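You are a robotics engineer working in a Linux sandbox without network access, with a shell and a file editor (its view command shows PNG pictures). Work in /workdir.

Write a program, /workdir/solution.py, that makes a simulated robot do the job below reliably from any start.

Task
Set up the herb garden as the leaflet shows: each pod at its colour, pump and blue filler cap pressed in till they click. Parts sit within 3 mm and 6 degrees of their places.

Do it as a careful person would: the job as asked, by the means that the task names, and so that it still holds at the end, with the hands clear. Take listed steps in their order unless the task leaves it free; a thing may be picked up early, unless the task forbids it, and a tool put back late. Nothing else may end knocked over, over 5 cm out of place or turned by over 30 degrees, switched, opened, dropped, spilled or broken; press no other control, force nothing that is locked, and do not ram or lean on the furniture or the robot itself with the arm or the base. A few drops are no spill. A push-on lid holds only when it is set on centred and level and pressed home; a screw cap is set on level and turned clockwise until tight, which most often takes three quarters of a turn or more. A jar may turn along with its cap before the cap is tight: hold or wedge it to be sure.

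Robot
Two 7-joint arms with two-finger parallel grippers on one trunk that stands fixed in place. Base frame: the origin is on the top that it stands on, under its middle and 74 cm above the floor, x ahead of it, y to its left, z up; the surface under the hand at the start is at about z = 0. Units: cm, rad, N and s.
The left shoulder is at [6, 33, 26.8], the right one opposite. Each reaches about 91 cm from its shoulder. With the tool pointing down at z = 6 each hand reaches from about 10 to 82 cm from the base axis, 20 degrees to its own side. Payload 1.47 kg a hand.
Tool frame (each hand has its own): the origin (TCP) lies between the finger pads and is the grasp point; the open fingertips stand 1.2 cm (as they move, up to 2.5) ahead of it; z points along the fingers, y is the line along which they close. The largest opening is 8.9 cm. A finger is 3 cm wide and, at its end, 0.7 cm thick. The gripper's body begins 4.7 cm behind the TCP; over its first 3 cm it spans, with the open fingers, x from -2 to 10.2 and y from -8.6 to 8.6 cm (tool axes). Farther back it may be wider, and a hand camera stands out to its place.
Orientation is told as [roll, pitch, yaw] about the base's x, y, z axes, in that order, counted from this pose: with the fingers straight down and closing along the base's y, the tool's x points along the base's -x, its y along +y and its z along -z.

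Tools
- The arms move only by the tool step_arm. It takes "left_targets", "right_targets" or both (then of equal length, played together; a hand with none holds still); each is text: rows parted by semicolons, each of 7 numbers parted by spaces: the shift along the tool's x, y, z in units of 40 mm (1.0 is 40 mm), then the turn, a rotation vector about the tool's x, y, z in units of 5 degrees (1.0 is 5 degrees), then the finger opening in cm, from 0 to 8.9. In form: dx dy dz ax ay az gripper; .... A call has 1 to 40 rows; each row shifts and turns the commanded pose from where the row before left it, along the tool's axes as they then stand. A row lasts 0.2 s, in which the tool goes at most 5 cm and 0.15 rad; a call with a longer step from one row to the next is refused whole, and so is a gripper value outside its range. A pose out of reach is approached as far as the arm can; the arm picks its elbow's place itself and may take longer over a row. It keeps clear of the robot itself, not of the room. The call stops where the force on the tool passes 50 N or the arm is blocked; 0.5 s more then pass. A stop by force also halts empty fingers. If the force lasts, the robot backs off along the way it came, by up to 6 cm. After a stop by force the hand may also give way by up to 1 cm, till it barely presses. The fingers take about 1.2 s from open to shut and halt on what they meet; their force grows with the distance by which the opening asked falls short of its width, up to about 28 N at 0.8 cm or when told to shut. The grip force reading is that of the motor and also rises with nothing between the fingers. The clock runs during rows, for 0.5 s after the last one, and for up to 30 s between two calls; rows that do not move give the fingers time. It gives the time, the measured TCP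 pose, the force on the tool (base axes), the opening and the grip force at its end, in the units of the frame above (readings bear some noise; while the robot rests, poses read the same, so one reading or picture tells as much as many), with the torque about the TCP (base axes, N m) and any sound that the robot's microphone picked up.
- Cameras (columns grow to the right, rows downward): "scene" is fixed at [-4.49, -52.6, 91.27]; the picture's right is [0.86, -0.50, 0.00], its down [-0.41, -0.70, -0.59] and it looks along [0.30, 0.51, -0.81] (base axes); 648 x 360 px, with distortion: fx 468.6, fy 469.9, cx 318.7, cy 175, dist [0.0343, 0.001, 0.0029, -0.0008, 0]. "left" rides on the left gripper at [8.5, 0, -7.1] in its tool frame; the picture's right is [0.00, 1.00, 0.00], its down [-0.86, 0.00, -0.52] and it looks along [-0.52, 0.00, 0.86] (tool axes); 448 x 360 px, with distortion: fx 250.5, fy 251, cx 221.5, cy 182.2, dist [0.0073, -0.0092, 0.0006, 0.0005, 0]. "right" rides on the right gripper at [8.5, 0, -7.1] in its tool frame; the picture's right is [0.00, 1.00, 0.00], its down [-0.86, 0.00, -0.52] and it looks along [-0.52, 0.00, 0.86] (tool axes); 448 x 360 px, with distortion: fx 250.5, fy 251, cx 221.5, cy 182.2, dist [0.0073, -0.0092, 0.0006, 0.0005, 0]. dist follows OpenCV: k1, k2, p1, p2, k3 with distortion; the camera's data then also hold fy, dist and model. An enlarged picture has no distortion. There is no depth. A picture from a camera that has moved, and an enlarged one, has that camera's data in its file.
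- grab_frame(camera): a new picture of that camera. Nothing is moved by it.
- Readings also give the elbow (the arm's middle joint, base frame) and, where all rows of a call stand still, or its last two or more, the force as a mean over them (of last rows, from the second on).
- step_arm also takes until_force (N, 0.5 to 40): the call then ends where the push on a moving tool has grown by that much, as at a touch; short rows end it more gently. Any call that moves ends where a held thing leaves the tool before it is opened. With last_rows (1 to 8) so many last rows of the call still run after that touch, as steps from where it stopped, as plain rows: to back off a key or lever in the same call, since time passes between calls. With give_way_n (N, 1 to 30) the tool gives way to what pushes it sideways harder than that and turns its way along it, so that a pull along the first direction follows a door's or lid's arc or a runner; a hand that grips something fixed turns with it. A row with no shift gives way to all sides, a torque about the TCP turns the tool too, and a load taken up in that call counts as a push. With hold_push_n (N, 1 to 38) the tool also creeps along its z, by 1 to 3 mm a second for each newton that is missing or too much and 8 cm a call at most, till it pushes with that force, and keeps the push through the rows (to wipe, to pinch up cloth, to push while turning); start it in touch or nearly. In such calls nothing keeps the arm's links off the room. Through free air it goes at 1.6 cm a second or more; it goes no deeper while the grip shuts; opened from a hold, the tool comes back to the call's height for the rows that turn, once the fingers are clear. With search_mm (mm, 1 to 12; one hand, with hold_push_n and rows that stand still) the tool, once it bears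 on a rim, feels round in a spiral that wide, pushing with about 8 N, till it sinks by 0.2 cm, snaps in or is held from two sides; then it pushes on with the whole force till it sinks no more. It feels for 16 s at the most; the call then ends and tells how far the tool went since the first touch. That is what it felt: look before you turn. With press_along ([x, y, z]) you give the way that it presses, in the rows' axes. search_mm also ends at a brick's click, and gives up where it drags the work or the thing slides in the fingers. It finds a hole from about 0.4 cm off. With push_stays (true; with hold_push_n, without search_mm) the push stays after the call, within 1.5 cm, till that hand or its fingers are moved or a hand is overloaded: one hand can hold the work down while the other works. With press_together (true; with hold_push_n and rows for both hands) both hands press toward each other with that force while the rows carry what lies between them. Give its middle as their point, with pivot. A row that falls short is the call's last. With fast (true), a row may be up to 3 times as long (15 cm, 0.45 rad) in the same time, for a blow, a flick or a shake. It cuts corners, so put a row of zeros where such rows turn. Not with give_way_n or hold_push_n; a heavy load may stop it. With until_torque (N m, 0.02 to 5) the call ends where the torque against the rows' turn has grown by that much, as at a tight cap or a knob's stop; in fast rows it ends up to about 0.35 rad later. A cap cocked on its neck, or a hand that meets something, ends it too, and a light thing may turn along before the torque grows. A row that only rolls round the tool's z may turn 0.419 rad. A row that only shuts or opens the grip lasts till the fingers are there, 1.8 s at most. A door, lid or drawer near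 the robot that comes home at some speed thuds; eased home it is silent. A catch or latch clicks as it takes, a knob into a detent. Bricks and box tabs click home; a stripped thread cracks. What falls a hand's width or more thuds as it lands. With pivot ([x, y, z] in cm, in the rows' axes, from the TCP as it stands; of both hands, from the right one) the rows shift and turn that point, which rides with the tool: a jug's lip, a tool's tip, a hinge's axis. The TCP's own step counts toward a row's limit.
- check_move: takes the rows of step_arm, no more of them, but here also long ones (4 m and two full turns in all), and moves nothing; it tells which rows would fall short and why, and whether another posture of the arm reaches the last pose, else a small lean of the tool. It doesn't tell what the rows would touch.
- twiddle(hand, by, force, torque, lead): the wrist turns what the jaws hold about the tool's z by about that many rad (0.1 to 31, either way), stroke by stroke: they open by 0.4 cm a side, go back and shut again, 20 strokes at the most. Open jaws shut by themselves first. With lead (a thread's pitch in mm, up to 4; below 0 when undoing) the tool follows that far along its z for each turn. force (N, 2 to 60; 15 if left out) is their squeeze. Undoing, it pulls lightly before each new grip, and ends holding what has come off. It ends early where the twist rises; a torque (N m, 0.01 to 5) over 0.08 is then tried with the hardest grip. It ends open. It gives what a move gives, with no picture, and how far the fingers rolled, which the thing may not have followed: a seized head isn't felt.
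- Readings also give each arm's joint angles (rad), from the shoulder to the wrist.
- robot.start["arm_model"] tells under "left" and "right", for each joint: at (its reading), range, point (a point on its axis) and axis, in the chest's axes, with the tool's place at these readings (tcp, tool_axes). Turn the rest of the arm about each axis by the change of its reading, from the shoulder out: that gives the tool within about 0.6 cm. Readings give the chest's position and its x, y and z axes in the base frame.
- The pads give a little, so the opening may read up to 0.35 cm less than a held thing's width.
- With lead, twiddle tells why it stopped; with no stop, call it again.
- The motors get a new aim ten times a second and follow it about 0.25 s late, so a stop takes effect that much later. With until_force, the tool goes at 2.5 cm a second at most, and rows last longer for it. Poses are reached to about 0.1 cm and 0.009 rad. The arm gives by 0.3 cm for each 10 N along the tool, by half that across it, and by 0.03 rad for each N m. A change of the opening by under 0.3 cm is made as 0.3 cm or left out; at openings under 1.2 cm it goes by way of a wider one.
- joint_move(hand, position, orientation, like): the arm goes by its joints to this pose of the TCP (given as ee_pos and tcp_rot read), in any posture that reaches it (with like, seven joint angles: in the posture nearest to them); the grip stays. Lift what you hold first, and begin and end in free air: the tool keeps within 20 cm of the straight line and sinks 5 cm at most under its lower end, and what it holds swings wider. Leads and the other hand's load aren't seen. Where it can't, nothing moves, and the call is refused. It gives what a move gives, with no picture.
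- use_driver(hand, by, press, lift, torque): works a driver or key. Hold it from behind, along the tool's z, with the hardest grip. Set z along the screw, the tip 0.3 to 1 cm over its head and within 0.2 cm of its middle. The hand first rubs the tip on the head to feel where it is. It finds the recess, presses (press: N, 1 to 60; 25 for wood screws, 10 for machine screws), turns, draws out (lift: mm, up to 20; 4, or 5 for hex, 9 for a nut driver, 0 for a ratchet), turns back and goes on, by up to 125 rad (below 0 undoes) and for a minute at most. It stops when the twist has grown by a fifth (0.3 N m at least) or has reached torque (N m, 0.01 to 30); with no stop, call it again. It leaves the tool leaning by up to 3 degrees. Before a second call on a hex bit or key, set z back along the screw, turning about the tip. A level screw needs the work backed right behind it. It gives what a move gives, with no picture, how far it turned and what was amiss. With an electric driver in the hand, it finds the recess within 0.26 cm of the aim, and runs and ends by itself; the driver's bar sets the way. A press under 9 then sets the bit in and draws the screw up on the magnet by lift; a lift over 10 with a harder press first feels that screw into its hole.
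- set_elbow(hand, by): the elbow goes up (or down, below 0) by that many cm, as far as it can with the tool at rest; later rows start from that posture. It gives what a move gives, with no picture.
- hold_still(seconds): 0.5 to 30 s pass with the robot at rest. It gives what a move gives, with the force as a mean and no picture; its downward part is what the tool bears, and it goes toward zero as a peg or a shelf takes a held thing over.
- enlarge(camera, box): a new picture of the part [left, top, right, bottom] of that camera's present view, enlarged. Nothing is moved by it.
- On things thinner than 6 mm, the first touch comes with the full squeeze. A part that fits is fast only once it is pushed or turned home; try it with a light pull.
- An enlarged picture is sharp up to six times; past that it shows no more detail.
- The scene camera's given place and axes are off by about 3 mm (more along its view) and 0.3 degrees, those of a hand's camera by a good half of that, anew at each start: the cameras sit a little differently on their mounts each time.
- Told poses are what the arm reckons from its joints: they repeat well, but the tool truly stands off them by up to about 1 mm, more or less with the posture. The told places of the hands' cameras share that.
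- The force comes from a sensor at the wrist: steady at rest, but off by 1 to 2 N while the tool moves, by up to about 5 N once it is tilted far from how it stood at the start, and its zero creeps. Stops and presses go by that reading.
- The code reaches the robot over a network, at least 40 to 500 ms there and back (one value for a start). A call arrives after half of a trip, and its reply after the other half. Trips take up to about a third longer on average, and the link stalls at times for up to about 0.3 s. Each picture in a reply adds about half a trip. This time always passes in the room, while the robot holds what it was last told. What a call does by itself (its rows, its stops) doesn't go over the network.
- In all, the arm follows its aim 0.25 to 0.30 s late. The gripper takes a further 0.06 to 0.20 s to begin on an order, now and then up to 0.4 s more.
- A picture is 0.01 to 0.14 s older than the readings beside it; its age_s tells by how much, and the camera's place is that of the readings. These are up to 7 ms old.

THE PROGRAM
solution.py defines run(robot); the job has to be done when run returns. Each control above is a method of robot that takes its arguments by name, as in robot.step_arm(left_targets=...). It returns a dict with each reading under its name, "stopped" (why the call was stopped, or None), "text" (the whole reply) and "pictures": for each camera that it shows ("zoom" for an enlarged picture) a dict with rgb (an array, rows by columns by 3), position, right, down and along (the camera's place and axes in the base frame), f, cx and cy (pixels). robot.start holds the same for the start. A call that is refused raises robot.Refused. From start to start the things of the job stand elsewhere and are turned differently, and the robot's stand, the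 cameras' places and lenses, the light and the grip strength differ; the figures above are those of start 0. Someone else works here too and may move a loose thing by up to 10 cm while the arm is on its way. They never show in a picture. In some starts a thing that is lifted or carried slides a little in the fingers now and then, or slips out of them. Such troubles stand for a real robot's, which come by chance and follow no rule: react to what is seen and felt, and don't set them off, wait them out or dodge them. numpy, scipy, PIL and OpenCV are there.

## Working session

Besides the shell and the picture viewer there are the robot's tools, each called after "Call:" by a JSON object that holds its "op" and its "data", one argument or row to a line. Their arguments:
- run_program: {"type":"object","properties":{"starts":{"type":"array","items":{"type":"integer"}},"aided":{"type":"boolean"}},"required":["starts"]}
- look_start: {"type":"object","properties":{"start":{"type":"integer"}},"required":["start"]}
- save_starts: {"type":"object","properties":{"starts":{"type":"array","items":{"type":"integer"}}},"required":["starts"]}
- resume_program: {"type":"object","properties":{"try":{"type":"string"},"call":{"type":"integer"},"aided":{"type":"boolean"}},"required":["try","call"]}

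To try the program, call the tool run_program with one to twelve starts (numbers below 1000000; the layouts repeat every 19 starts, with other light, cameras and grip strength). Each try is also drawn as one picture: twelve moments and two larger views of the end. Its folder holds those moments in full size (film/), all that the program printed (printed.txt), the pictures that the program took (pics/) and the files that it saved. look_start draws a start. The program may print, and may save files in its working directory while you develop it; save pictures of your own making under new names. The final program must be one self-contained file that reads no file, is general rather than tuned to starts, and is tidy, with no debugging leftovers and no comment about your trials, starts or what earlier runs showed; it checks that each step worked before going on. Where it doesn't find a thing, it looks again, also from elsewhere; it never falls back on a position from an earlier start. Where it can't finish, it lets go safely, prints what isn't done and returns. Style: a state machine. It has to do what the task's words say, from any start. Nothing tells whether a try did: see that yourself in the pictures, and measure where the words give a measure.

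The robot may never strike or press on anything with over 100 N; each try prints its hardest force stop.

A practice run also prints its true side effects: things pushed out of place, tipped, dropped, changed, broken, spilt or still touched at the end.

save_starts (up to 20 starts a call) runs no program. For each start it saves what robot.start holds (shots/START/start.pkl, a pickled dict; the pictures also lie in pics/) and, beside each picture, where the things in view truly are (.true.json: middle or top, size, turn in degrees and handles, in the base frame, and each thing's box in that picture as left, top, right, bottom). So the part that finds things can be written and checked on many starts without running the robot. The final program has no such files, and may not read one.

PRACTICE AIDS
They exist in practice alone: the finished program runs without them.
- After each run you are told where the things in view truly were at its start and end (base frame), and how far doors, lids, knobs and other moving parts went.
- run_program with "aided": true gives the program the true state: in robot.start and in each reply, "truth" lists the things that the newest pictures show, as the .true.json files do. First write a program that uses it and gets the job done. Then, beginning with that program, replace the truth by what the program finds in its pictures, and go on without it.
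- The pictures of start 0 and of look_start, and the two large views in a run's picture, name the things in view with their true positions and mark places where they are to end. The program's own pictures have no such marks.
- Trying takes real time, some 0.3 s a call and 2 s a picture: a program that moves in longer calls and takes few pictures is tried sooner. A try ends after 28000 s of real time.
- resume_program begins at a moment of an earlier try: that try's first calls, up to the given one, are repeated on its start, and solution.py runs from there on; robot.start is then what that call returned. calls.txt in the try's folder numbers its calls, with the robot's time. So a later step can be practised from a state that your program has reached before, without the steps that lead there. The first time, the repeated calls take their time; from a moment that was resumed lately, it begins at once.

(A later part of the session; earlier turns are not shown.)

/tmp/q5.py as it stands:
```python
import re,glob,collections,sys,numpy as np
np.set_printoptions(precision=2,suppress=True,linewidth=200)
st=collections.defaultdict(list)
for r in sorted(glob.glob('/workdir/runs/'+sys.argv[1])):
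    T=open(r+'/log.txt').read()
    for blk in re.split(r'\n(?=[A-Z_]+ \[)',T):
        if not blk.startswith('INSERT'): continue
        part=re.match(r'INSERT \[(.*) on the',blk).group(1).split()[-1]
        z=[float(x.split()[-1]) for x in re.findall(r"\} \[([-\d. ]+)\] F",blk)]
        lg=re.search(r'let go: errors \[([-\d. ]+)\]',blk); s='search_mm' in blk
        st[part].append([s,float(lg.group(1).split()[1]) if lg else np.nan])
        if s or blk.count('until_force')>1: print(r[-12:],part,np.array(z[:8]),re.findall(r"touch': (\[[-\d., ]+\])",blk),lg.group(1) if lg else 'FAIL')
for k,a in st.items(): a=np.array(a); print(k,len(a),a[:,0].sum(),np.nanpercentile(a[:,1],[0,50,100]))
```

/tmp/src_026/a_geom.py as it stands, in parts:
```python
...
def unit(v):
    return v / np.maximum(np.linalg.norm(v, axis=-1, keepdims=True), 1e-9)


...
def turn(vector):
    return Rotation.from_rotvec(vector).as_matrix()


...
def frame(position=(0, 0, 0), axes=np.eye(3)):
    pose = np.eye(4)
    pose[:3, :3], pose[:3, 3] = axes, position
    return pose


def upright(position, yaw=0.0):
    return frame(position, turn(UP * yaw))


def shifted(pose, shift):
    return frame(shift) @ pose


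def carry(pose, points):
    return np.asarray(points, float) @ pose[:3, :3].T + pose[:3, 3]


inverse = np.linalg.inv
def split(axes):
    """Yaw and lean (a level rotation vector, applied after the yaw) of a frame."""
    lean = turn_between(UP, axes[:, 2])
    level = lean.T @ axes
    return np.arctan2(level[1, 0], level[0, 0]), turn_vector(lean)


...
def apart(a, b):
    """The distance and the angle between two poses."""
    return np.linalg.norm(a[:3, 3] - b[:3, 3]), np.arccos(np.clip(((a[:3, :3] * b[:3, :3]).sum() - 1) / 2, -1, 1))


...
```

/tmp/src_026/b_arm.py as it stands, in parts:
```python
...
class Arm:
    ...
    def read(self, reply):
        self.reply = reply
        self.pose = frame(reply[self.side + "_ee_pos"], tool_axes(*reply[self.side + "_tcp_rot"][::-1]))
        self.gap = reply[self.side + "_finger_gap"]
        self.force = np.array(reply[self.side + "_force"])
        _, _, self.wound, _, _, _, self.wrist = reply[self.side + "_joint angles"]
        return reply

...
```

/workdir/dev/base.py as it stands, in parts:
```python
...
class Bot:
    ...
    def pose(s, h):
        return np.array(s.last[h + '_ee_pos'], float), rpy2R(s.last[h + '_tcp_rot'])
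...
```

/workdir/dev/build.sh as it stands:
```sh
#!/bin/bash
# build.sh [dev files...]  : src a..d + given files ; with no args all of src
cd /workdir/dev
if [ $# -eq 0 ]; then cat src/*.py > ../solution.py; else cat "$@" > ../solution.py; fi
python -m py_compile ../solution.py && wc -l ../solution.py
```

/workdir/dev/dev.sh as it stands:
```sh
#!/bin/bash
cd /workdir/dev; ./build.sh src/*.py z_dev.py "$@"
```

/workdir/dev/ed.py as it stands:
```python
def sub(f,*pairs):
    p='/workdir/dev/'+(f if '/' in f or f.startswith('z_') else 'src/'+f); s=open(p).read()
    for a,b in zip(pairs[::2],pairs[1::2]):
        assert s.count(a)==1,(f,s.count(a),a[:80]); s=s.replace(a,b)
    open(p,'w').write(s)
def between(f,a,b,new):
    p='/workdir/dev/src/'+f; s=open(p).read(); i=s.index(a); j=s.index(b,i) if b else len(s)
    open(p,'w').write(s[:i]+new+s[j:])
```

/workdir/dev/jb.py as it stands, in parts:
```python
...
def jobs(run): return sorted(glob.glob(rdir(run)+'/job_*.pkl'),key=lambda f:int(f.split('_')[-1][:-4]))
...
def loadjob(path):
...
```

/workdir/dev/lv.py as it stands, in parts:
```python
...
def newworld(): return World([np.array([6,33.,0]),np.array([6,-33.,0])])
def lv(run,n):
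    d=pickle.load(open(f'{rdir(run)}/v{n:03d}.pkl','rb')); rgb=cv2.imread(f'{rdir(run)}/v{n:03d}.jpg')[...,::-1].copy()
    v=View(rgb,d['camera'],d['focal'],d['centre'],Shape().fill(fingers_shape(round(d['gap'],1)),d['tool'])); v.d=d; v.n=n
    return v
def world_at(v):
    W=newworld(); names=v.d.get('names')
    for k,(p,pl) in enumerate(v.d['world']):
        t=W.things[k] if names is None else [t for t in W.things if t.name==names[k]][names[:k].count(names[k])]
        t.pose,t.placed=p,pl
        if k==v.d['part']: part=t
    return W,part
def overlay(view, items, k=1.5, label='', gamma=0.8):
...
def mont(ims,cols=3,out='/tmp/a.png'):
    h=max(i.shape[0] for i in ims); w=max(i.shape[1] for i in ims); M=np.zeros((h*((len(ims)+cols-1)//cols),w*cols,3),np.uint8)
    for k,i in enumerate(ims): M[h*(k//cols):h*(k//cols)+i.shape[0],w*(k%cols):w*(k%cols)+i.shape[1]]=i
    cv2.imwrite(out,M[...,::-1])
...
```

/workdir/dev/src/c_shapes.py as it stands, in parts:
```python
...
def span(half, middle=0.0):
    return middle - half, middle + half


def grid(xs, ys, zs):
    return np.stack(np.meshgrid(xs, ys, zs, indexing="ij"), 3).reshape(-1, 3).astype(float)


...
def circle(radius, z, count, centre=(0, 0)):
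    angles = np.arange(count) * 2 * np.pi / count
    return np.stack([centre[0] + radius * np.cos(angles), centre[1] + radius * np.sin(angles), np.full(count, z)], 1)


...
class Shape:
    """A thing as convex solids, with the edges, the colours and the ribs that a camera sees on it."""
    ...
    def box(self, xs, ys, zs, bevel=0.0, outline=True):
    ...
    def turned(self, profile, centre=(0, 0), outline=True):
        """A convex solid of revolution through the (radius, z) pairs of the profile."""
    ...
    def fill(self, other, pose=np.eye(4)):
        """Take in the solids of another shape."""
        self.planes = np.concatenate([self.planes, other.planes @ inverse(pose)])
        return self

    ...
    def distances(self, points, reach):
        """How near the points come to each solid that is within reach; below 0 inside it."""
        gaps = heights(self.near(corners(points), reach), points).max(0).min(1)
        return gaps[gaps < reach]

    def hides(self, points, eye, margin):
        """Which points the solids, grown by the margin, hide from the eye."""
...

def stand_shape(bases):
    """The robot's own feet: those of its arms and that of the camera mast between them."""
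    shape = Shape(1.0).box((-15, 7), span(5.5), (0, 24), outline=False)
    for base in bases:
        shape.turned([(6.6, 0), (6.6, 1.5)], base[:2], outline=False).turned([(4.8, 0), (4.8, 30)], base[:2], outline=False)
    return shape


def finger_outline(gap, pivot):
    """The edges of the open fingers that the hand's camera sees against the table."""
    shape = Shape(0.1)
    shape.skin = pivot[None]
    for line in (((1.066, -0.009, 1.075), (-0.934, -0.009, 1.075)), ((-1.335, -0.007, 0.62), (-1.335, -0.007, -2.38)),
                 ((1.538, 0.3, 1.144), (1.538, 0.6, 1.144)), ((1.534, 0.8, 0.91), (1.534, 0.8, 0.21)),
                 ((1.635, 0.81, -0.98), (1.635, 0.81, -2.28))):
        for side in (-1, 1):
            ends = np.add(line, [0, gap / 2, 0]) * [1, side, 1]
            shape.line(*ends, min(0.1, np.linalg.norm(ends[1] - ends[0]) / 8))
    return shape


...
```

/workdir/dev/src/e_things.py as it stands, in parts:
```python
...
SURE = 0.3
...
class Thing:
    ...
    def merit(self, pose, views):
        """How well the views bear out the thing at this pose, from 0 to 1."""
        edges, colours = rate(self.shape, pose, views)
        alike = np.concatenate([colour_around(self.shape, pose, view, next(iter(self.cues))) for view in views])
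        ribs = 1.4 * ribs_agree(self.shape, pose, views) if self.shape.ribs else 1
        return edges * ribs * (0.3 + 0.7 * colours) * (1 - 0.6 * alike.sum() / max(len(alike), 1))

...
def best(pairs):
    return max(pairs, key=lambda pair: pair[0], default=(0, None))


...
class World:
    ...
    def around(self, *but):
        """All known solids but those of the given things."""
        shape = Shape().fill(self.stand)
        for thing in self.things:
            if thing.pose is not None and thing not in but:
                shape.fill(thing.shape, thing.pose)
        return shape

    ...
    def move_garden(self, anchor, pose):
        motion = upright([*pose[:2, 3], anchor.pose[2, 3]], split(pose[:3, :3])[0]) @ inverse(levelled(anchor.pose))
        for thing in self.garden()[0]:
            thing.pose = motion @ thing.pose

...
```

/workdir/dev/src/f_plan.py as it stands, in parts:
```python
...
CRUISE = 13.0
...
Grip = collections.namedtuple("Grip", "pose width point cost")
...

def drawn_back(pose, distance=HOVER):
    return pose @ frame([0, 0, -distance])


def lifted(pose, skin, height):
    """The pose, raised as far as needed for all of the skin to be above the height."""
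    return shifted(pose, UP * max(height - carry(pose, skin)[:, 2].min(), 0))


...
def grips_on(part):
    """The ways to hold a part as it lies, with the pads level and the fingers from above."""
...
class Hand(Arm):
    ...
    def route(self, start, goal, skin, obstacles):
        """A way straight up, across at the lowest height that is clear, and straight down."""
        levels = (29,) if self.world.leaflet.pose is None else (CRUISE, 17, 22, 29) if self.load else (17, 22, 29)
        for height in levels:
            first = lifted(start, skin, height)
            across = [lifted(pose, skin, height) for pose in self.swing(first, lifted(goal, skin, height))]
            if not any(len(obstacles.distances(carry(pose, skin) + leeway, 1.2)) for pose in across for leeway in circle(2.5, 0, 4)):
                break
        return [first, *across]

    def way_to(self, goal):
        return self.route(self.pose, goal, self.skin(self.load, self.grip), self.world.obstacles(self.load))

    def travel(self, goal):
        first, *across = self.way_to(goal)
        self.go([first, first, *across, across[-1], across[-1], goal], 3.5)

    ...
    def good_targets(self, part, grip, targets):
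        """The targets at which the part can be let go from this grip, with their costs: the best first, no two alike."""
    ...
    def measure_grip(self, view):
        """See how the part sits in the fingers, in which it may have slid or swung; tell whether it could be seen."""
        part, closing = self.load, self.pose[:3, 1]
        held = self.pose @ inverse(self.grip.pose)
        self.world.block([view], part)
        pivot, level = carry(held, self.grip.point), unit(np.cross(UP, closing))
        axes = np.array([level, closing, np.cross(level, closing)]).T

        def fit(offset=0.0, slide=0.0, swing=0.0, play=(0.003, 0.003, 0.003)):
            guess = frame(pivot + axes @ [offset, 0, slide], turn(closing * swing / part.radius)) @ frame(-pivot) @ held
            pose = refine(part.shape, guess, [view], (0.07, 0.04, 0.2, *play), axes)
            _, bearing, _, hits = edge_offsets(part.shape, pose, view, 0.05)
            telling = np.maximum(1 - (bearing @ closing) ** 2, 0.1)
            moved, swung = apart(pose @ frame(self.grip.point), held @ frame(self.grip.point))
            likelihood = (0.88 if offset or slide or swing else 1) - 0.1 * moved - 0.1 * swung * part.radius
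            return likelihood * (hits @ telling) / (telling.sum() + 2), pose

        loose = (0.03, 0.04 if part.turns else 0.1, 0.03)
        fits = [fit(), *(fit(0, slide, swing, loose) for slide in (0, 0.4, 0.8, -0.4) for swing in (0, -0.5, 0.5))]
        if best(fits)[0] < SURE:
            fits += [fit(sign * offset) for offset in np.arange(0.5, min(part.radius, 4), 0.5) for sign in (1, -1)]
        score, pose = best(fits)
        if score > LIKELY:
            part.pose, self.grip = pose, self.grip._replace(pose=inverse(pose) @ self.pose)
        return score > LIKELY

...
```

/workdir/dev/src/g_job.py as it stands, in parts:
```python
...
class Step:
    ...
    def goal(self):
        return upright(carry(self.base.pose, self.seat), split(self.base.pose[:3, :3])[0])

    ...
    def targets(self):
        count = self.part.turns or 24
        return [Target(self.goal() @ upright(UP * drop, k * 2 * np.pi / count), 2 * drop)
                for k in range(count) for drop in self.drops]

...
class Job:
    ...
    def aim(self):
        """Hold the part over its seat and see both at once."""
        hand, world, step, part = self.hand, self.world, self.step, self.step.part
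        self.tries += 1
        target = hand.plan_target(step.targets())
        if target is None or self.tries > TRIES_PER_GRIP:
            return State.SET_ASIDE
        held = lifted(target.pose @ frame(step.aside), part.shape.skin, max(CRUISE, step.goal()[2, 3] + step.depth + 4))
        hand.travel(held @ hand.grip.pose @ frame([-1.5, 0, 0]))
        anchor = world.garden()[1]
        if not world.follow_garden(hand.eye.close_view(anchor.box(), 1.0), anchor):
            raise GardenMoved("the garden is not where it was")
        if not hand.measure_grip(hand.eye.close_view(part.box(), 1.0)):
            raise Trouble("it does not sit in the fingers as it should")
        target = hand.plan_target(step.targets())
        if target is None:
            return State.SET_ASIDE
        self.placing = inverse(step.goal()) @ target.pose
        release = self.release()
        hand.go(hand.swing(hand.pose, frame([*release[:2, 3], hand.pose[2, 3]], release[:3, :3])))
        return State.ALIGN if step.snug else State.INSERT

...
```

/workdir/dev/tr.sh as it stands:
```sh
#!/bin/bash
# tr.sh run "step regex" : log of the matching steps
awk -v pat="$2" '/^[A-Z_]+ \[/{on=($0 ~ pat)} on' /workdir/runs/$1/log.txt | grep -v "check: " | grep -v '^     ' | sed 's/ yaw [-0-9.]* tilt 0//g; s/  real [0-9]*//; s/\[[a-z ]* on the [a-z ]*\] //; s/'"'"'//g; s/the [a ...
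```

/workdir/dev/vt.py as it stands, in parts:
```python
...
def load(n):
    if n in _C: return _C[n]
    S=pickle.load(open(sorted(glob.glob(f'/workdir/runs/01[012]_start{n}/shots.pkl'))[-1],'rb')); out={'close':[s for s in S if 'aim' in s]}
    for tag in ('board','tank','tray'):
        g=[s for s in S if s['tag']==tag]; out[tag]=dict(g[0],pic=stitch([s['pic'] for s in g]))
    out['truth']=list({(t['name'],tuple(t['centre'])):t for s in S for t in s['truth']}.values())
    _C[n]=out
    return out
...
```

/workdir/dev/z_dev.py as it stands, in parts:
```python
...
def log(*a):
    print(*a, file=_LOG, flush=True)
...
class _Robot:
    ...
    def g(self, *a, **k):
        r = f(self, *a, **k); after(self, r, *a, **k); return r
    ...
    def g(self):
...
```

```bash
cd /workdir/dev; python - <<'E'
exec(open('ed.py').read())
between('c_shapes.py','def stand_shape','def finger_outline','''def stand_shape(bases):
    """The robot's own feet: those of its arms and, between them, that of the camera mast, which leans to the right."""
    shape = Shape(1.0).turned([(5.5, 0), (5.5, 5)]).box((-15, 7.8), span(3.3), (0, 11.5))
    for base in bases:
        shape.turned([(6.6, 0), (6.6, 1.5)], base[:2]).turned([(4.8, 0), (4.8, 30)], base[:2])
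    return shape.fill(Shape().turned([(3, 0), (3, 45)]), frame([0, 0, 10], turn([0.58, 0, 0])))


''')
E
cat > /tmp/m2.py <<'E'
exec(open('/workdir/dev/lv.py').read())
ims=[]; S=newworld().stand
for run,n in [('030_start116',25),('027_start106',14),('029_start115',42),('029_start112',78),('028_start110',53),('026_start101',14)]:
    v=lv(run,n); k=440/v.size[0]; im=overlay(v,[],k,str(n),0.55)
    px=grid(np.arange(0,440,6),np.arange(0,350,6),0)[:,:2]; P=v.eye+80*unit(np.c_[(px/k-v.centre)/v.focal,np.ones(len(px))]@v.camera[:3,:3].T)
    for p in px[S.hides(P,v.eye,0)]: cv2.circle(im,tuple(p.astype(int).tolist()),1,(255,0,0),-1)
    ims.append(im)
mont(ims,3)
E
python /tmp/m2.py
```

```text
(no output)
```

View /tmp/a.png

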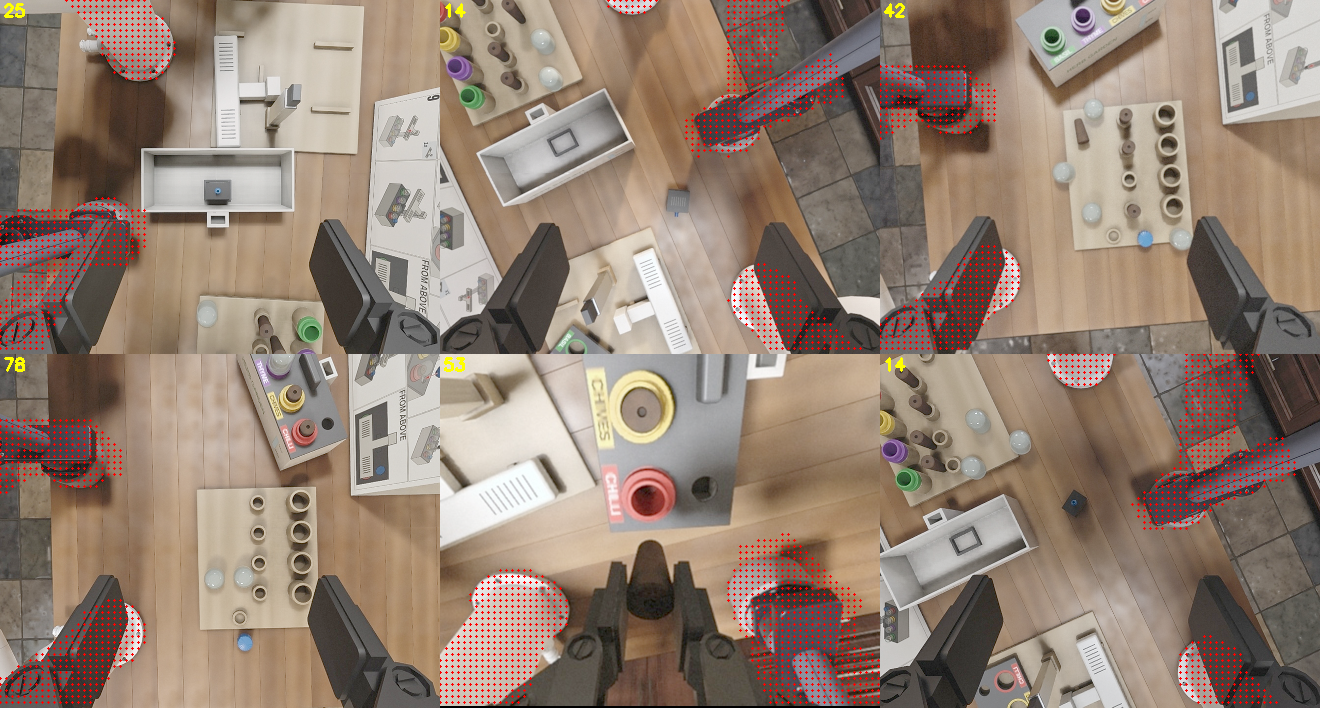

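```bash
cd /workdir/dev; python - <<'E'
exec(open('ed.py').read())
between('c_shapes.py','def stand_shape','def finger_outline','''def stand_shape(bases):
    """The robot's own fixed parts: the feet of its arms and the mast between them."""
    shape = Shape(1.0).turned([(5.5, 0), (5.5, 5)]).box((-15, 7.8), span(3.3), (0, 11.5)).turned([(2.6, 0), (2.6, 70)])
    for base in bases:
        shape.turned([(6.6, 0), (6.6, 1.5)], base[:2]).turned([(4.8, 0), (4.8, 30)], base[:2])
    return shape


''')
E
python /tmp/m2.py; python - <<'E'
import cv2
a=cv2.imread('/tmp/a.png'); cv2.imwrite('/tmp/a.png',a[:352])
E
grep -h "left" /workdir/runs/030_start11[6789]/joints.txt /workdir/runs/029*/joints.txt| grep -E "\[24\. +52\. +33\.\]" | sed 's/  */ /g' | head -14
```

```text
70 step_arm left [-1. -0.75 0.13 2.37 0.09 1.52 -1.6 ] [24. 52. 33.] [0. 0. 2.5] [-2. 19. 52.]
134 step_arm left [-0.83 -0.75 0.01 2.37 0.01 1.52 -1.51] [24. 52. 33.] [-0. 0. 2.5] [-5. 21. 52.]
169 step_arm left [-0.96 -0.74 0.1 2.37 0.07 1.51 -1.58] [24. 52. 33.] [-0. 0. 2.4] [-3. 20. 52.]
669 step_arm left [ 0.65 -1.28 -0.65 2.29 -0.69 1.96 -0.56] [24. 52. 33.] [-0. 0. 2.5] [-14. 52. 39.]
126 step_arm left [ 0.06 -0.93 -0.52 2.35 -0.41 1.64 -0.99] [24. 52. 33.] [0. 0. 2.5] [-15. 37. 48.]
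524 step_arm left [-0.68 -0.76 -0.09 2.38 -0.06 1.51 -1.43] [24. 52. 33.] [-0. 0. 2.4] [-7. 23. 52.]
47 step_arm left [ 0.09 -0.93 -0.53 2.34 -0.42 1.65 -0.98] [24. 52. 33.] [ 0. -0. 2.4] [-14. 38. 48.]
94 step_arm left [ 0.17 -0.96 -0.56 2.34 -0.46 1.68 -0.92] [24. 52. 33.] [ 0. -0. 2.5] [-15. 39. 47.]
113 step_arm left [ 0. -0.91 -0.48 2.35 -0.38 1.63 -1.02] [24. 52. 33.] [-0. -0. 2.5] [-14. 35. 48.]
178 step_arm left [-0.02 -0.89 -0.48 2.35 -0.37 1.62 -1.04] [24. 52. 33.] [ 0. -0. 2.5] [-14. 35. 49.]
565 step_arm left [-0.3 -0.8 -0.33 2.36 -0.23 1.56 -1.21] [24. 52. 33.] [ 0. -0. 2.5] [-11. 30. 51.]
83 step_arm left [ 0.21 -1. -0.58 2.33 -0.48 1.71 -0.88] [24. 52. 33.] [0. 0. 2.5] [-15. 41. 46.]
456 step_arm left [-0.11 -0.85 -0.43 2.35 -0.32 1.59 -1.1 ] [24. 52. 33.] [-0. -0. 2.4] [-13. 33. 50.]
22 step_arm left [-0.07 -0.87 -0.45 2.35 -0.34 1.61 -1.07] [24. 52. 33.] [ 0. -0. 2.5] [-14. 34. 49.]
```

View /tmp/a.png

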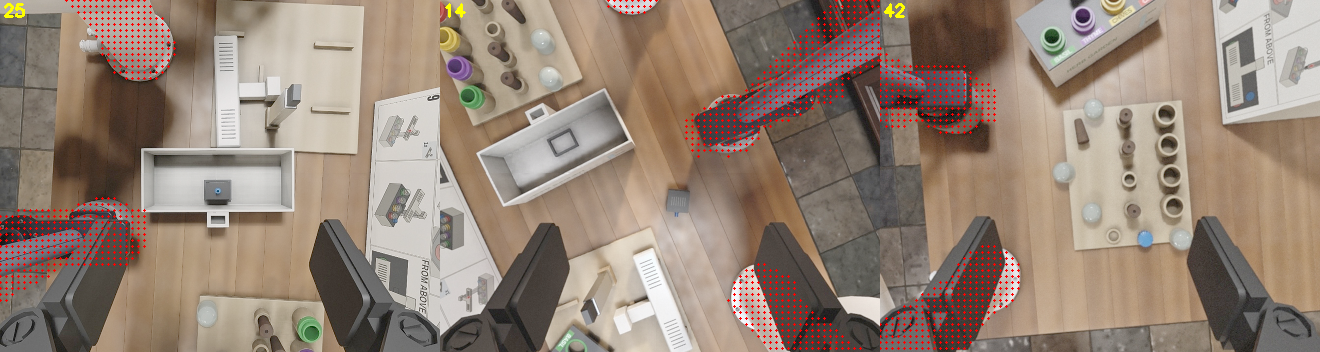

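```bash
cd /workdir/dev; cp src/f_plan.py /tmp/f_plan_old.py; python - <<'E'
exec(open('ed.py').read())
sub('f_plan.py','''def drawn_back(pose''','''def in_the_clear(obstacles, points):
    """Whether the points keep well away from the obstacles, most of all sideways."""
    return not any(len(obstacles.distances(points + leeway, 1.2)) for leeway in circle(2.5, 0, 4))


def drawn_back(pose''',
'''            if not any(len(obstacles.distances(carry(pose, skin) + leeway, 1.2)) for pose in across for leeway in circle(2.5, 0, 4)):''',
'''            if all(in_the_clear(obstacles, carry(pose, skin)) for pose in across):''',
'''    def way_to(self, goal):''','''    def hold_over(self, pose, height):
        """Hold the load over a pose of the hand: at this height, or higher if something tall stands there."""
        skin, obstacles = self.skin(self.load, self.grip), self.world.obstacles(self.load)
        poses = [lifted(pose, skin, height + more) for more in (0, 4, 8)]
        self.travel(next((pose for pose in poses if in_the_clear(obstacles, carry(pose, skin))), poses[1]))

    def way_to(self, goal):''',
'''- 0.1 * moved - 0.1 * swung * part.radius''','''- 0.1 * moved - 0.1 * min(swung * part.radius, 2)''',
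'''        if best(fits)[0] < SURE:
            fits += [fit(sign * offset)''','''        if best(fits)[0] < 1.5 * SURE:
            fits += [fit(0, slide, sign * swing, loose)
                     for swing in np.arange(1.5, 0.5 * part.radius, 1.0) for sign in (1, -1) for slide in (0, 0.6)]
        if best(fits)[0] < SURE:
            fits += [fit(sign * offset)''')
sub('g_job.py','''        held = lifted(target.pose @ frame(step.aside), part.shape.skin, max(CRUISE, step.goal()[2, 3] + step.depth + 4))
        hand.travel(held @ hand.grip.pose @ frame([-1.5, 0, 0]))
''','''        hand.hold_over(target.pose @ frame(step.aside) @ hand.grip.pose @ frame([-1.5, 0, 0]),
                       max(CRUISE, step.goal()[2, 3] + step.depth + 4))
''')
E
cat > /tmp/s6.py <<'E'
exec(open('/workdir/dev/lv.py').read())
import re
NewHand=Hand
exec(open('/tmp/f_plan_old.py').read()); OldHand=Hand
cnt=0
for r in sorted(sum((glob.glob('/workdir/runs/'+g) for g in sys.argv[1].split()),[])):
    run=r.split('/')[-1]
    for n in re.findall(r'in hand v(\d+) ',open(r+'/log.txt').read()):
        d=pickle.load(open(f'{r}/v{int(n):03d}.pkl','rb'))
        if d['names'][d['part']] not in ('deck','post','hood','pump'): continue
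        v=lv(run,int(n)); out=[]
        for H in (OldHand,NewHand):
            W,p=world_at(v); h=H.__new__(H); h.world=W; h.load=p; h.pose=d['tool']; p0=p.pose
            h.grip=Grip(inverse(p.pose)@h.pose,1,p.hold[0],0); ok=h.measure_grip(v); out.append((ok,p.pose,p.merit(p.pose,[v])))
        cnt+=1
        if apart(out[0][1],out[1][1])[0]>0.01 or out[0][0]!=out[1][0]:
            print(run,n,p.name,*['%s %.2f sw%.0f |'%(ok,m,np.degrees(apart(P,p0)[1])) for ok,P,m in out],flush=True)
print(cnt)
E
export OMP_NUM_THREADS=1; (python /tmp/s6.py "026* 027*" > /tmp/o1 2>&1 &) ; timeout 560 python /tmp/s6.py "030* 028* 029*"; cat /tmp/o1
```

```text
030_start116 23 deck True 0.16 sw2 | True 0.59 sw15 |
030_start116 26 deck True 0.20 sw0 | True 0.83 sw20 |
030_start116 27 deck True 0.28 sw2 | True 0.83 sw15 |
030_start116 28 deck True 0.29 sw1 | True 0.83 sw12 |
030_start116 33 deck True 0.36 sw6 | True 0.82 sw11 |
030_start117 21 deck True 0.19 sw0 | True 0.77 sw11 |
030_start117 23 deck True 0.62 sw9 | True 0.76 sw11 |
112
82
```

```bash
cd /workdir/dev; cat > /tmp/f1.py <<'E'
exec(open('/workdir/dev/jb.py').read())
tot=bad=0
for s in eval(sys.argv[1]):
    run='0[23]?_start%d'%s; seen={}; 
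    for f in jobs(run):
        d=pickle.load(open(f,'rb')); k=sum(x['done'] for x in d['steps']); seen.setdefault(k,f)
    J0=loadjob(seen[0]); W=J0.world; ar=W.around(W.tank); shifts=[]
    for way in circle(1,0,12):
        ok=[r for r in (10,8,6,4) if not len(ar.distances(carry(W.tank.pose,W.tank.shape.skin)+r*way,0.3))]
        if ok: shifts.append(way*ok[0])
    res={}
    for k,f in seen.items():
        J=loadjob(f); st=J.step
        if st is None: continue
        W=J.world; part=st.part; part.pose=upright(part.pose[:3,3])
        for i,sh in enumerate(shifts):
            W.move_garden(W.tank,shifted(J0.world.tank.pose,sh))
            G=[g for g in grips_on(part) if -g.pose[2,2]>np.cos(.35 if st.clicks else .8)]
            if not part.turns: G=[g for g in G if abs(g.pose[0,1])<1e-6 and g.pose[1,1]>0]
            G.sort(key=lambda g:g.cost)
            if not any(next(h.good_targets(part,g,st.targets()),None) for g in G[:25] for h in J.hands.values()): res.setdefault(i,[]).append(st.name.replace(' on the ','>').replace(' pod',''))
    tot+=len(shifts); bad+=len(res)
    print(s%19,len(shifts),[(shifts[i][:2].round().tolist(),v) for i,v in res.items()],flush=True)
print(tot,bad)
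E
export OMP_NUM_THREADS=1; (python /tmp/f1.py "range(101,110)" > /tmp/o1 2>&1 &) ; timeout 560 python /tmp/f1.py "range(110,120)"; cat /tmp/o1
```

```text
15 8 []
16 3 []
17 5 []
18 6 []
0 12 []
1 12 []
2 9 []
3 12 []
4 8 []
5 8 []
83 0
6 7 []
7 11 []
8 12 []
9 8 []
10 12 []
11 11 []
12 9 []
13 6 []
14 6 []
82 0
```

```bash
cd /workdir/dev; ls /workdir/runs/030_start116/job_* | tr '\n' ' ' | sed 's/\/workdir\/runs\/030_start116\///g'; sed -n 97,104p /workdir/runs/030_start116/calls.txt | cut -c1-100; ./dev.sh
```

```text
job_167.pkl job_20.pkl job_202.pkl job_223.pkl job_246.pkl job_269.pkl job_292.pkl job_315.pkl job_339.pkl job_361.pkl job_384.pkl job_386.pkl job_417.pkl job_440.pkl job_45.pkl job_463.pkl job_486.pkl job_504.pkl job_521.pkl job_535.pkl job_541.pkl job_565.pkl job_571.pkl job_592.pkl job_612.pkl job_632.pkl job_649.pkl job_667.pkl job_68.pkl job_682.pkl job_688.pkl job_703.pkl job_709.pkl job_729.pkl job_748.pkl job_765.pkl job_783.pkl job_799.pkl job_99.pkl 97 196.3 s step_arm
98 198.2 s step_arm
99 198.3 s enlarge
100 198.7 s check_move
101 205.9 s step_arm
102 206.1 s check_move
103 210.2 s step_arm
104 210.3 s enlarge
2022 ../solution.py
```

```bash
cd /workdir/dev; echo /workdir/runs/030_start116/job_99.pkl > resume.txt
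```

```text
(no output)
```

Call:
{"op": "resume_program", "data": {
  "try": "030_start116",
  "call": 99
}}

```text
start 116: the program ran to its end; ended at 908 s after 419 calls; force stops 0; side effects: none; picture: runs/031_start116/film.png
truly, at the start (base frame, cm): herb garden tank middle [27.5, 6.2, 3.6], turned -172.0 degrees; garden deck middle [46.9, 34.6, 2.7], turned -20.0 degrees; green basil pod middle [35.9, -16.7, 3.1], turned -93.0 degrees; seeded peat cone middle [28.4, -16.2, 3.1], turned -93.0 degrees; sprouting dome middle [18.6, -15.2, 2.3], turned -113.0 degrees; purple thyme pod middle [35.6, -22.2, 3.1], turned -93.0 degrees; seeded peat cone middle [30.7, -20.5, 3.1], turned 18.0 degrees; sprouting dome middle [34.9, -40.2, 2.3], turned -81.0 degrees; yellow chives pod middle [35.3, -27.8, 3.1], turned -93.0 degrees; seeded peat cone middle [25.5, -28.2, 3.1], turned -36.0 degrees; sprouting dome middle [14.7, -39.8, 1.9], turned -41.0 degrees; red chilli pod middle [35.0, -33.4, 3.1], turned -93.0 degrees; seeded peat cone middle [27.5, -33.0, 3.1], turned -93.0 degrees; sprouting dome middle [20.5, -26.5, 2.3], turned -20.0 degrees; lamp post middle [30.2, 23.5, 8.0], turned -96.0 degrees; grow lamp hood middle [26.6, 32.0, 3.0], turned -96.0 degrees
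truly, at the end (base frame, cm): herb garden tank middle [20.5, 9.0, 3.6], turned -172.0 degrees; garden deck middle [20.3, 10.2, 8.2], turned -172.0 degrees; green basil pod middle [28.8, 12.9, 7.0], turned -108.0 degrees; seeded peat cone middle [17.3, 11.4, 7.6], turned 35.0 degrees; sprouting dome middle [17.2, 11.4, 10.0], turned -125.0 degrees; purple thyme pod middle [23.0, 12.2, 7.0], turned -160.0 degrees; seeded peat cone middle [11.6, 10.6, 7.6], turned 55.0 degrees; sprouting dome middle [23.1, 12.2, 10.0], turned -88.0 degrees; yellow chives pod middle [17.2, 11.4, 7.0], turned -45.0 degrees; seeded peat cone middle [28.8, 12.9, 7.6], turned -39.0 degrees; sprouting dome middle [28.8, 12.9, 10.0], turned -36.0 degrees; red chilli pod middle [11.5, 10.6, 7.0], turned -116.0 degrees; sprouting dome middle [11.6, 10.6, 10.0], turned -27.0 degrees; lamp post middle [21.2, 4.2, 12.0], turned -172.0 degrees; grow lamp hood middle [20.6, 8.8, 18.0], turned -172.0 degrees; blue filler cap middle [12.0, 6.3, 8.1], turned 122.0 degrees
dome on the green pod: the right hand did not get through (stopped in row 19 (right hand): the arm was blocked (arm near the robot's body); the commanded pose is now the measured one)
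The herb garden is set up.
```

Call:
{"op": "run_program", "data": {
  "starts": [120,121,122,136]
}}

```text
start 120: the program ran to its end; ended at 1011 s after 525 calls; force stops 0; side effects: none; picture: runs/032_start120/film.png
truly, at the start (base frame, cm): herb garden tank middle [39.7, -7.3, 3.6], turned -176.0 degrees; garden deck middle [43.5, 27.8, 2.8], turned -88.0 degrees; green basil pod middle [43.4, -21.3, 3.1], turned -87.0 degrees; seeded peat cone middle [38.5, -22.4, 3.1], turned -177.0 degrees; sprouting dome middle [22.9, -21.3, 1.9], turned 158.0 degrees; purple thyme pod middle [43.7, -26.9, 3.1], turned -87.0 degrees; seeded peat cone middle [38.6, -27.1, 3.1], turned 56.0 degrees; sprouting dome middle [28.7, -27.6, 2.3], turned -87.0 degrees; yellow chives pod middle [44.0, -32.4, 3.1], turned -87.0 degrees; seeded peat cone middle [36.5, -32.8, 3.1], turned -87.0 degrees; sprouting dome middle [32.8, -19.9, 2.3], turned -103.0 degrees; red chilli pod middle [44.3, -38.0, 3.1], turned -87.0 degrees; seeded peat cone middle [36.8, -38.4, 3.1], turned -87.0 degrees; sprouting dome middle [44.3, -45.1, 2.3], turned -156.0 degrees; lamp post middle [33.3, 19.4, 8.0], turned -88.0 degrees; grow lamp hood middle [28.4, 27.3, 3.0], turned -88.0 degrees
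truly, at the end (base frame, cm): herb garden tank middle [39.7, -7.3, 3.6], turned -176.0 degrees; garden deck middle [39.6, -6.2, 8.2], turned -176.0 degrees; green basil pod middle [48.3, -4.1, 7.0], turned -81.0 degrees; seeded peat cone middle [30.9, -5.0, 7.6], turned -174.0 degrees; sprouting dome middle [36.6, -4.7, 10.0], turned -86.0 degrees; purple thyme pod middle [42.4, -4.5, 7.0], turned -97.0 degrees; seeded peat cone middle [36.7, -4.6, 7.6], turned 63.0 degrees; sprouting dome middle [30.8, -5.1, 10.0], turned -93.0 degrees; yellow chives pod middle [36.7, -4.7, 7.0], turned -66.0 degrees; seeded peat cone middle [42.5, -4.5, 7.6], turned -82.0 degrees; sprouting dome middle [42.4, -4.4, 10.0], turned -37.0 degrees; red chilli pod middle [30.9, -5.1, 7.0], turned -112.0 degrees; seeded peat cone middle [48.2, -4.1, 7.6], turned -86.0 degrees; sprouting dome middle [48.2, -4.1, 10.0], turned -136.0 degrees; lamp post middle [40.0, -12.1, 12.0], turned 4.0 degrees; grow lamp hood middle [39.7, -7.5, 18.0], turned -176.0 degrees
The herb garden is set up.

start 121: the program ran to its end; ended at 922 s after 538 calls; force stops 0; side effects: none; picture: runs/032_start121/film.png
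truly, at the start (base frame, cm): herb garden tank middle [37.8, -5.2, 3.6], turned 82.0 degrees; garden deck middle [46.7, 24.2, 2.8], turned -95.0 degrees; green basil pod middle [40.2, -24.4, 3.1], turned -95.0 degrees; seeded peat cone middle [34.5, -25.8, 3.1], turned -144.0 degrees; purple thyme pod middle [39.7, -30.0, 3.1], turned -95.0 degrees; seeded peat cone middle [32.3, -29.4, 3.1], turned -95.0 degrees; sprouting dome middle [24.8, -28.8, 2.3], turned -95.0 degrees; yellow chives pod middle [39.3, -35.6, 3.1], turned -95.0 degrees; seeded peat cone middle [31.8, -35.0, 3.1], turned -95.0 degrees; sprouting dome middle [25.7, -37.6, 2.3], turned -162.0 degrees; red chilli pod middle [38.8, -41.2, 3.1], turned -95.0 degrees; seeded peat cone middle [31.3, -40.6, 3.1], turned -95.0 degrees; sprouting dome middle [35.4, -46.4, 2.3], turned 89.0 degrees; lamp post middle [35.6, 17.2, 8.0], turned -95.0 degrees; grow lamp hood middle [31.7, 25.5, 3.0], turned -95.0 degrees; garden pump middle [36.0, 39.7, 2.0], turned -73.0 degrees
truly, at the end (base frame, cm): herb garden tank middle [37.8, -5.2, 3.6], turned 82.0 degrees; garden deck middle [39.1, -5.4, 8.2], turned 82.0 degrees; green basil pod middle [39.5, -14.2, 7.0], turned -98.0 degrees; seeded peat cone middle [40.2, -8.6, 7.6], turned 176.0 degrees; sprouting dome middle [39.5, -14.3, 10.0], turned 170.0 degrees; purple thyme pod middle [40.3, -8.5, 7.0], turned -76.0 degrees; seeded peat cone middle [41.1, -2.6, 7.6], turned -154.0 degrees; sprouting dome middle [40.2, -8.4, 10.0], turned -47.0 degrees; yellow chives pod middle [41.1, -2.7, 7.0], turned -116.0 degrees; seeded peat cone middle [41.8, 3.1, 7.6], turned -94.0 degrees; sprouting dome middle [41.9, 3.0, 10.0], turned -169.0 degrees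; red chilli pod middle [41.9, 3.0, 7.0], turned -102.0 degrees; seeded peat cone middle [39.5, -14.3, 7.6], turned -86.0 degrees; sprouting dome middle [41.1, -2.7, 10.0], turned 86.0 degrees; lamp post middle [33.0, -4.5, 12.0], turned -98.0 degrees; grow lamp hood middle [37.6, -5.2, 18.0], turned 82.0 degrees
The herb garden is set up.

start 122: the program ran to its end; ended at 846 s after 502 calls; force stops 0; side effects: none; picture: runs/032_start122/film.png
truly, at the start (base frame, cm): herb garden tank middle [26.7, 0.6, 3.6], turned -151.0 degrees; garden deck middle [39.6, 30.5, 2.8], turned -87.0 degrees; green basil pod middle [40.3, -17.7, 3.1], turned -87.0 degrees; seeded peat cone middle [32.8, -18.2, 3.1], turned -87.0 degrees; sprouting dome middle [21.4, -16.8, 2.1], turned -103.0 degrees; purple thyme pod middle [40.6, -23.3, 3.1], turned -87.0 degrees; seeded peat cone middle [35.6, -22.3, 3.1], turned -28.0 degrees; sprouting dome middle [21.0, -26.4, 2.1], turned 7.0 degrees; yellow chives pod middle [41.0, -28.9, 3.1], turned -87.0 degrees; seeded peat cone middle [33.5, -29.3, 3.1], turned -87.0 degrees; sprouting dome middle [27.2, -32.5, 2.3], turned -148.0 degrees; red chilli pod middle [41.3, -34.5, 3.1], turned -87.0 degrees; seeded peat cone middle [33.8, -34.9, 3.1], turned -87.0 degrees; sprouting dome middle [22.1, -42.9, 1.9], turned -180.0 degrees; lamp post middle [29.6, 21.9, 8.0], turned -87.0 degrees; grow lamp hood middle [24.6, 29.7, 3.0], turned -87.0 degrees
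truly, at the end (base frame, cm): herb garden tank middle [26.7, 0.6, 3.6], turned -151.0 degrees; garden deck middle [26.2, 1.7, 8.2], turned -151.0 degrees; green basil pod middle [33.1, 7.3, 7.0], turned -89.0 degrees; seeded peat cone middle [17.8, -1.0, 7.6], turned -93.0 degrees; sprouting dome middle [28.0, 4.5, 10.0], turned -110.0 degrees; purple thyme pod middle [28.0, 4.5, 7.0], turned -147.0 degrees; seeded peat cone middle [33.1, 7.4, 7.6], turned -27.0 degrees; sprouting dome middle [22.9, 1.7, 10.0], turned -10.0 degrees; yellow chives pod middle [22.9, 1.7, 7.0], turned -43.0 degrees; seeded peat cone middle [22.9, 1.8, 7.6], turned -79.0 degrees; sprouting dome middle [17.8, -1.1, 10.0], turned -153.0 degrees; red chilli pod middle [17.8, -1.0, 7.0], turned -90.0 degrees; sprouting dome middle [33.1, 7.3, 10.0], turned 167.0 degrees; lamp post middle [29.0, -3.6, 12.0], turned -151.0 degrees; grow lamp hood middle [26.8, 0.4, 18.0], turned -151.0 degrees; blue filler cap middle [19.8, -4.8, 8.1], turned -168.0 degrees
dome on the green pod: the fingers missed the dome
The herb garden is set up.

start 136: the program ran to its end; ended at 1061 s after 508 calls; force stops 0; side effects: none; picture: runs/032_start136/film.png
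truly, at the start (base frame, cm): herb garden tank middle [32.9, 4.0, 3.6], turned -150.0 degrees; garden deck middle [48.0, 39.6, 2.6], turned 3.0 degrees; green basil pod middle [40.8, -14.7, 3.1], turned -88.0 degrees; seeded peat cone middle [33.3, -14.9, 3.1], turned -88.0 degrees; purple thyme pod middle [40.9, -20.3, 3.1], turned -88.0 degrees; seeded peat cone middle [30.7, -20.4, 3.1], turned 113.0 degrees; sprouting dome middle [27.2, -14.1, 2.3], turned -17.0 degrees; yellow chives pod middle [41.1, -25.9, 3.1], turned -88.0 degrees; seeded peat cone middle [33.6, -26.1, 3.1], turned -88.0 degrees; sprouting dome middle [27.6, -31.5, 2.3], turned -111.0 degrees; red chilli pod middle [41.2, -31.5, 3.1], turned -88.0 degrees; seeded peat cone middle [33.7, -31.7, 3.1], turned -88.0 degrees; sprouting dome middle [35.9, -40.2, 2.0], turned 114.0 degrees; lamp post middle [32.5, 26.1, 8.0], turned -86.0 degrees; grow lamp hood middle [27.4, 33.8, 3.0], turned -86.0 degrees; garden pump middle [26.9, 48.6, 2.0], turned -29.0 degrees
truly, at the end (base frame, cm): herb garden tank middle [32.9, 4.0, 3.6], turned -150.0 degrees; garden deck middle [32.4, 5.0, 8.2], turned -150.0 degrees; green basil pod middle [39.1, 10.7, 7.0], turned -93.0 degrees; seeded peat cone middle [39.0, 10.7, 7.6], turned -93.0 degrees; sprouting dome middle [34.0, 7.7, 10.0], turned 35.0 degrees; purple thyme pod middle [34.1, 7.8, 7.0], turned -75.0 degrees; seeded peat cone middle [34.1, 7.8, 7.6], turned 110.0 degrees; sprouting dome middle [29.1, 4.9, 10.0], turned -28.0 degrees; yellow chives pod middle [29.1, 5.0, 7.0], turned -31.0 degrees; seeded peat cone middle [24.1, 2.1, 7.6], turned -94.0 degrees; sprouting dome middle [24.0, 2.0, 10.0], turned -82.0 degrees; red chilli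 pod middle [24.1, 2.1, 7.0], turned -99.0 degrees; seeded peat cone middle [29.1, 4.9, 7.6], turned -73.0 degrees; sprouting dome middle [39.1, 10.6, 10.0], turned 105.0 degrees; lamp post middle [35.3, -0.2, 12.0], turned -150.0 degrees; grow lamp hood middle [33.0, 3.8, 18.0], turned -150.0 degrees
The herb garden is set up.
```

```bash
cd /workdir/dev; grep -c "DEV ONLY" ../solution.py; ./tr.sh 032_start122 "dome on the green" | head -24; grep -h -E "leant|heard': 'thud" /workdir/runs/03[12]*/log.txt | cut -c1-160; OMP_NUM_THREADS=1 python /tmp/q5.py "032*" | tail -20
```

```text
1
INSPECT right call 296
 search v62 dome 0.73
 part [ 22.23 -42.88 0.5 ] y-1.0 t0.0 
APPROACH right call 299
 confirm v63 dome True merit 0.53 [-0.02 -0. -0.29] [ 0. -0. 37.] 
 part [ 22.22 -42.88 0.21] y-1.0 t0.0 
 grip to_seat True pitch 15 lean 15 twist 0.84 open 5.6 [0. 0. 1.85] w 4.0 cost 0.1
PICK right call 302
 !! TROUBLE Trouble the fingers missed the dome
RECOVER right call 307
INSPECT right call 308
 search v64 dome 0.60
 part [ 23.39 -48.91 -0.37] y-2.8 t0.0 
APPROACH right call 311
 confirm v65 dome True merit 0.64 [-0.02 0.03 0.17] [-0. 0. 20.8] 
 part [ 23.37 -48.88 -0.19] y-2.8 t0.0 
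 grip to_seat True pitch 0 lean 0 twist 0.86 open 5.6 [0. 0. 1.85] w 4.0 cost 0.0
PICK right call 314
 gap 3.93 F before [ 0.5 0.1 -0.2] after [ 0.3 -0.3 -0.1]
AIM right call 319
 follow v66 deck True merit 0.71 [ 0.02 -0.04 0. ] [ 0. 0. -0.2]
 in hand v67 True merit 0.48 [-0.04 0. -0.08] [-0. -0. -0.]
 tank [26.09 1.78 -0. ] y-151.5 t0.0 | part 
INSERT right call 325
032_start120 post [18.18 18.2  18.19 18.17 15.78] [] 0.03 0.09 0.  
032_start122 pump [ 6.05  5.32  5.29  5.28  5.17  5.17  5.17 12.17] [] 0. 0. 0.
032_start122 dome [12.66 12.6  12.02 12.02 12.02 18.91] ['[-0.13, 0.09, -0.59]'] 0.21 0.25 0.02
pump 4 0.0 [-0.18 -0.04  0.03]
deck 4 0.0 [0.   0.02 0.06]
pod 16 0.0 [-0.18 -0.11 -0.06]
cone 16 0.0 [0.66 0.71 0.78]
dome 16 1.0 [-0.17 -0.1   0.25]
cap 4 0.0 [0.   0.01 0.11]
post 4 0.0 [-0.14 -0.01  0.12]
hood 4 0.0 [-0.21 -0.17 -0.12]
```

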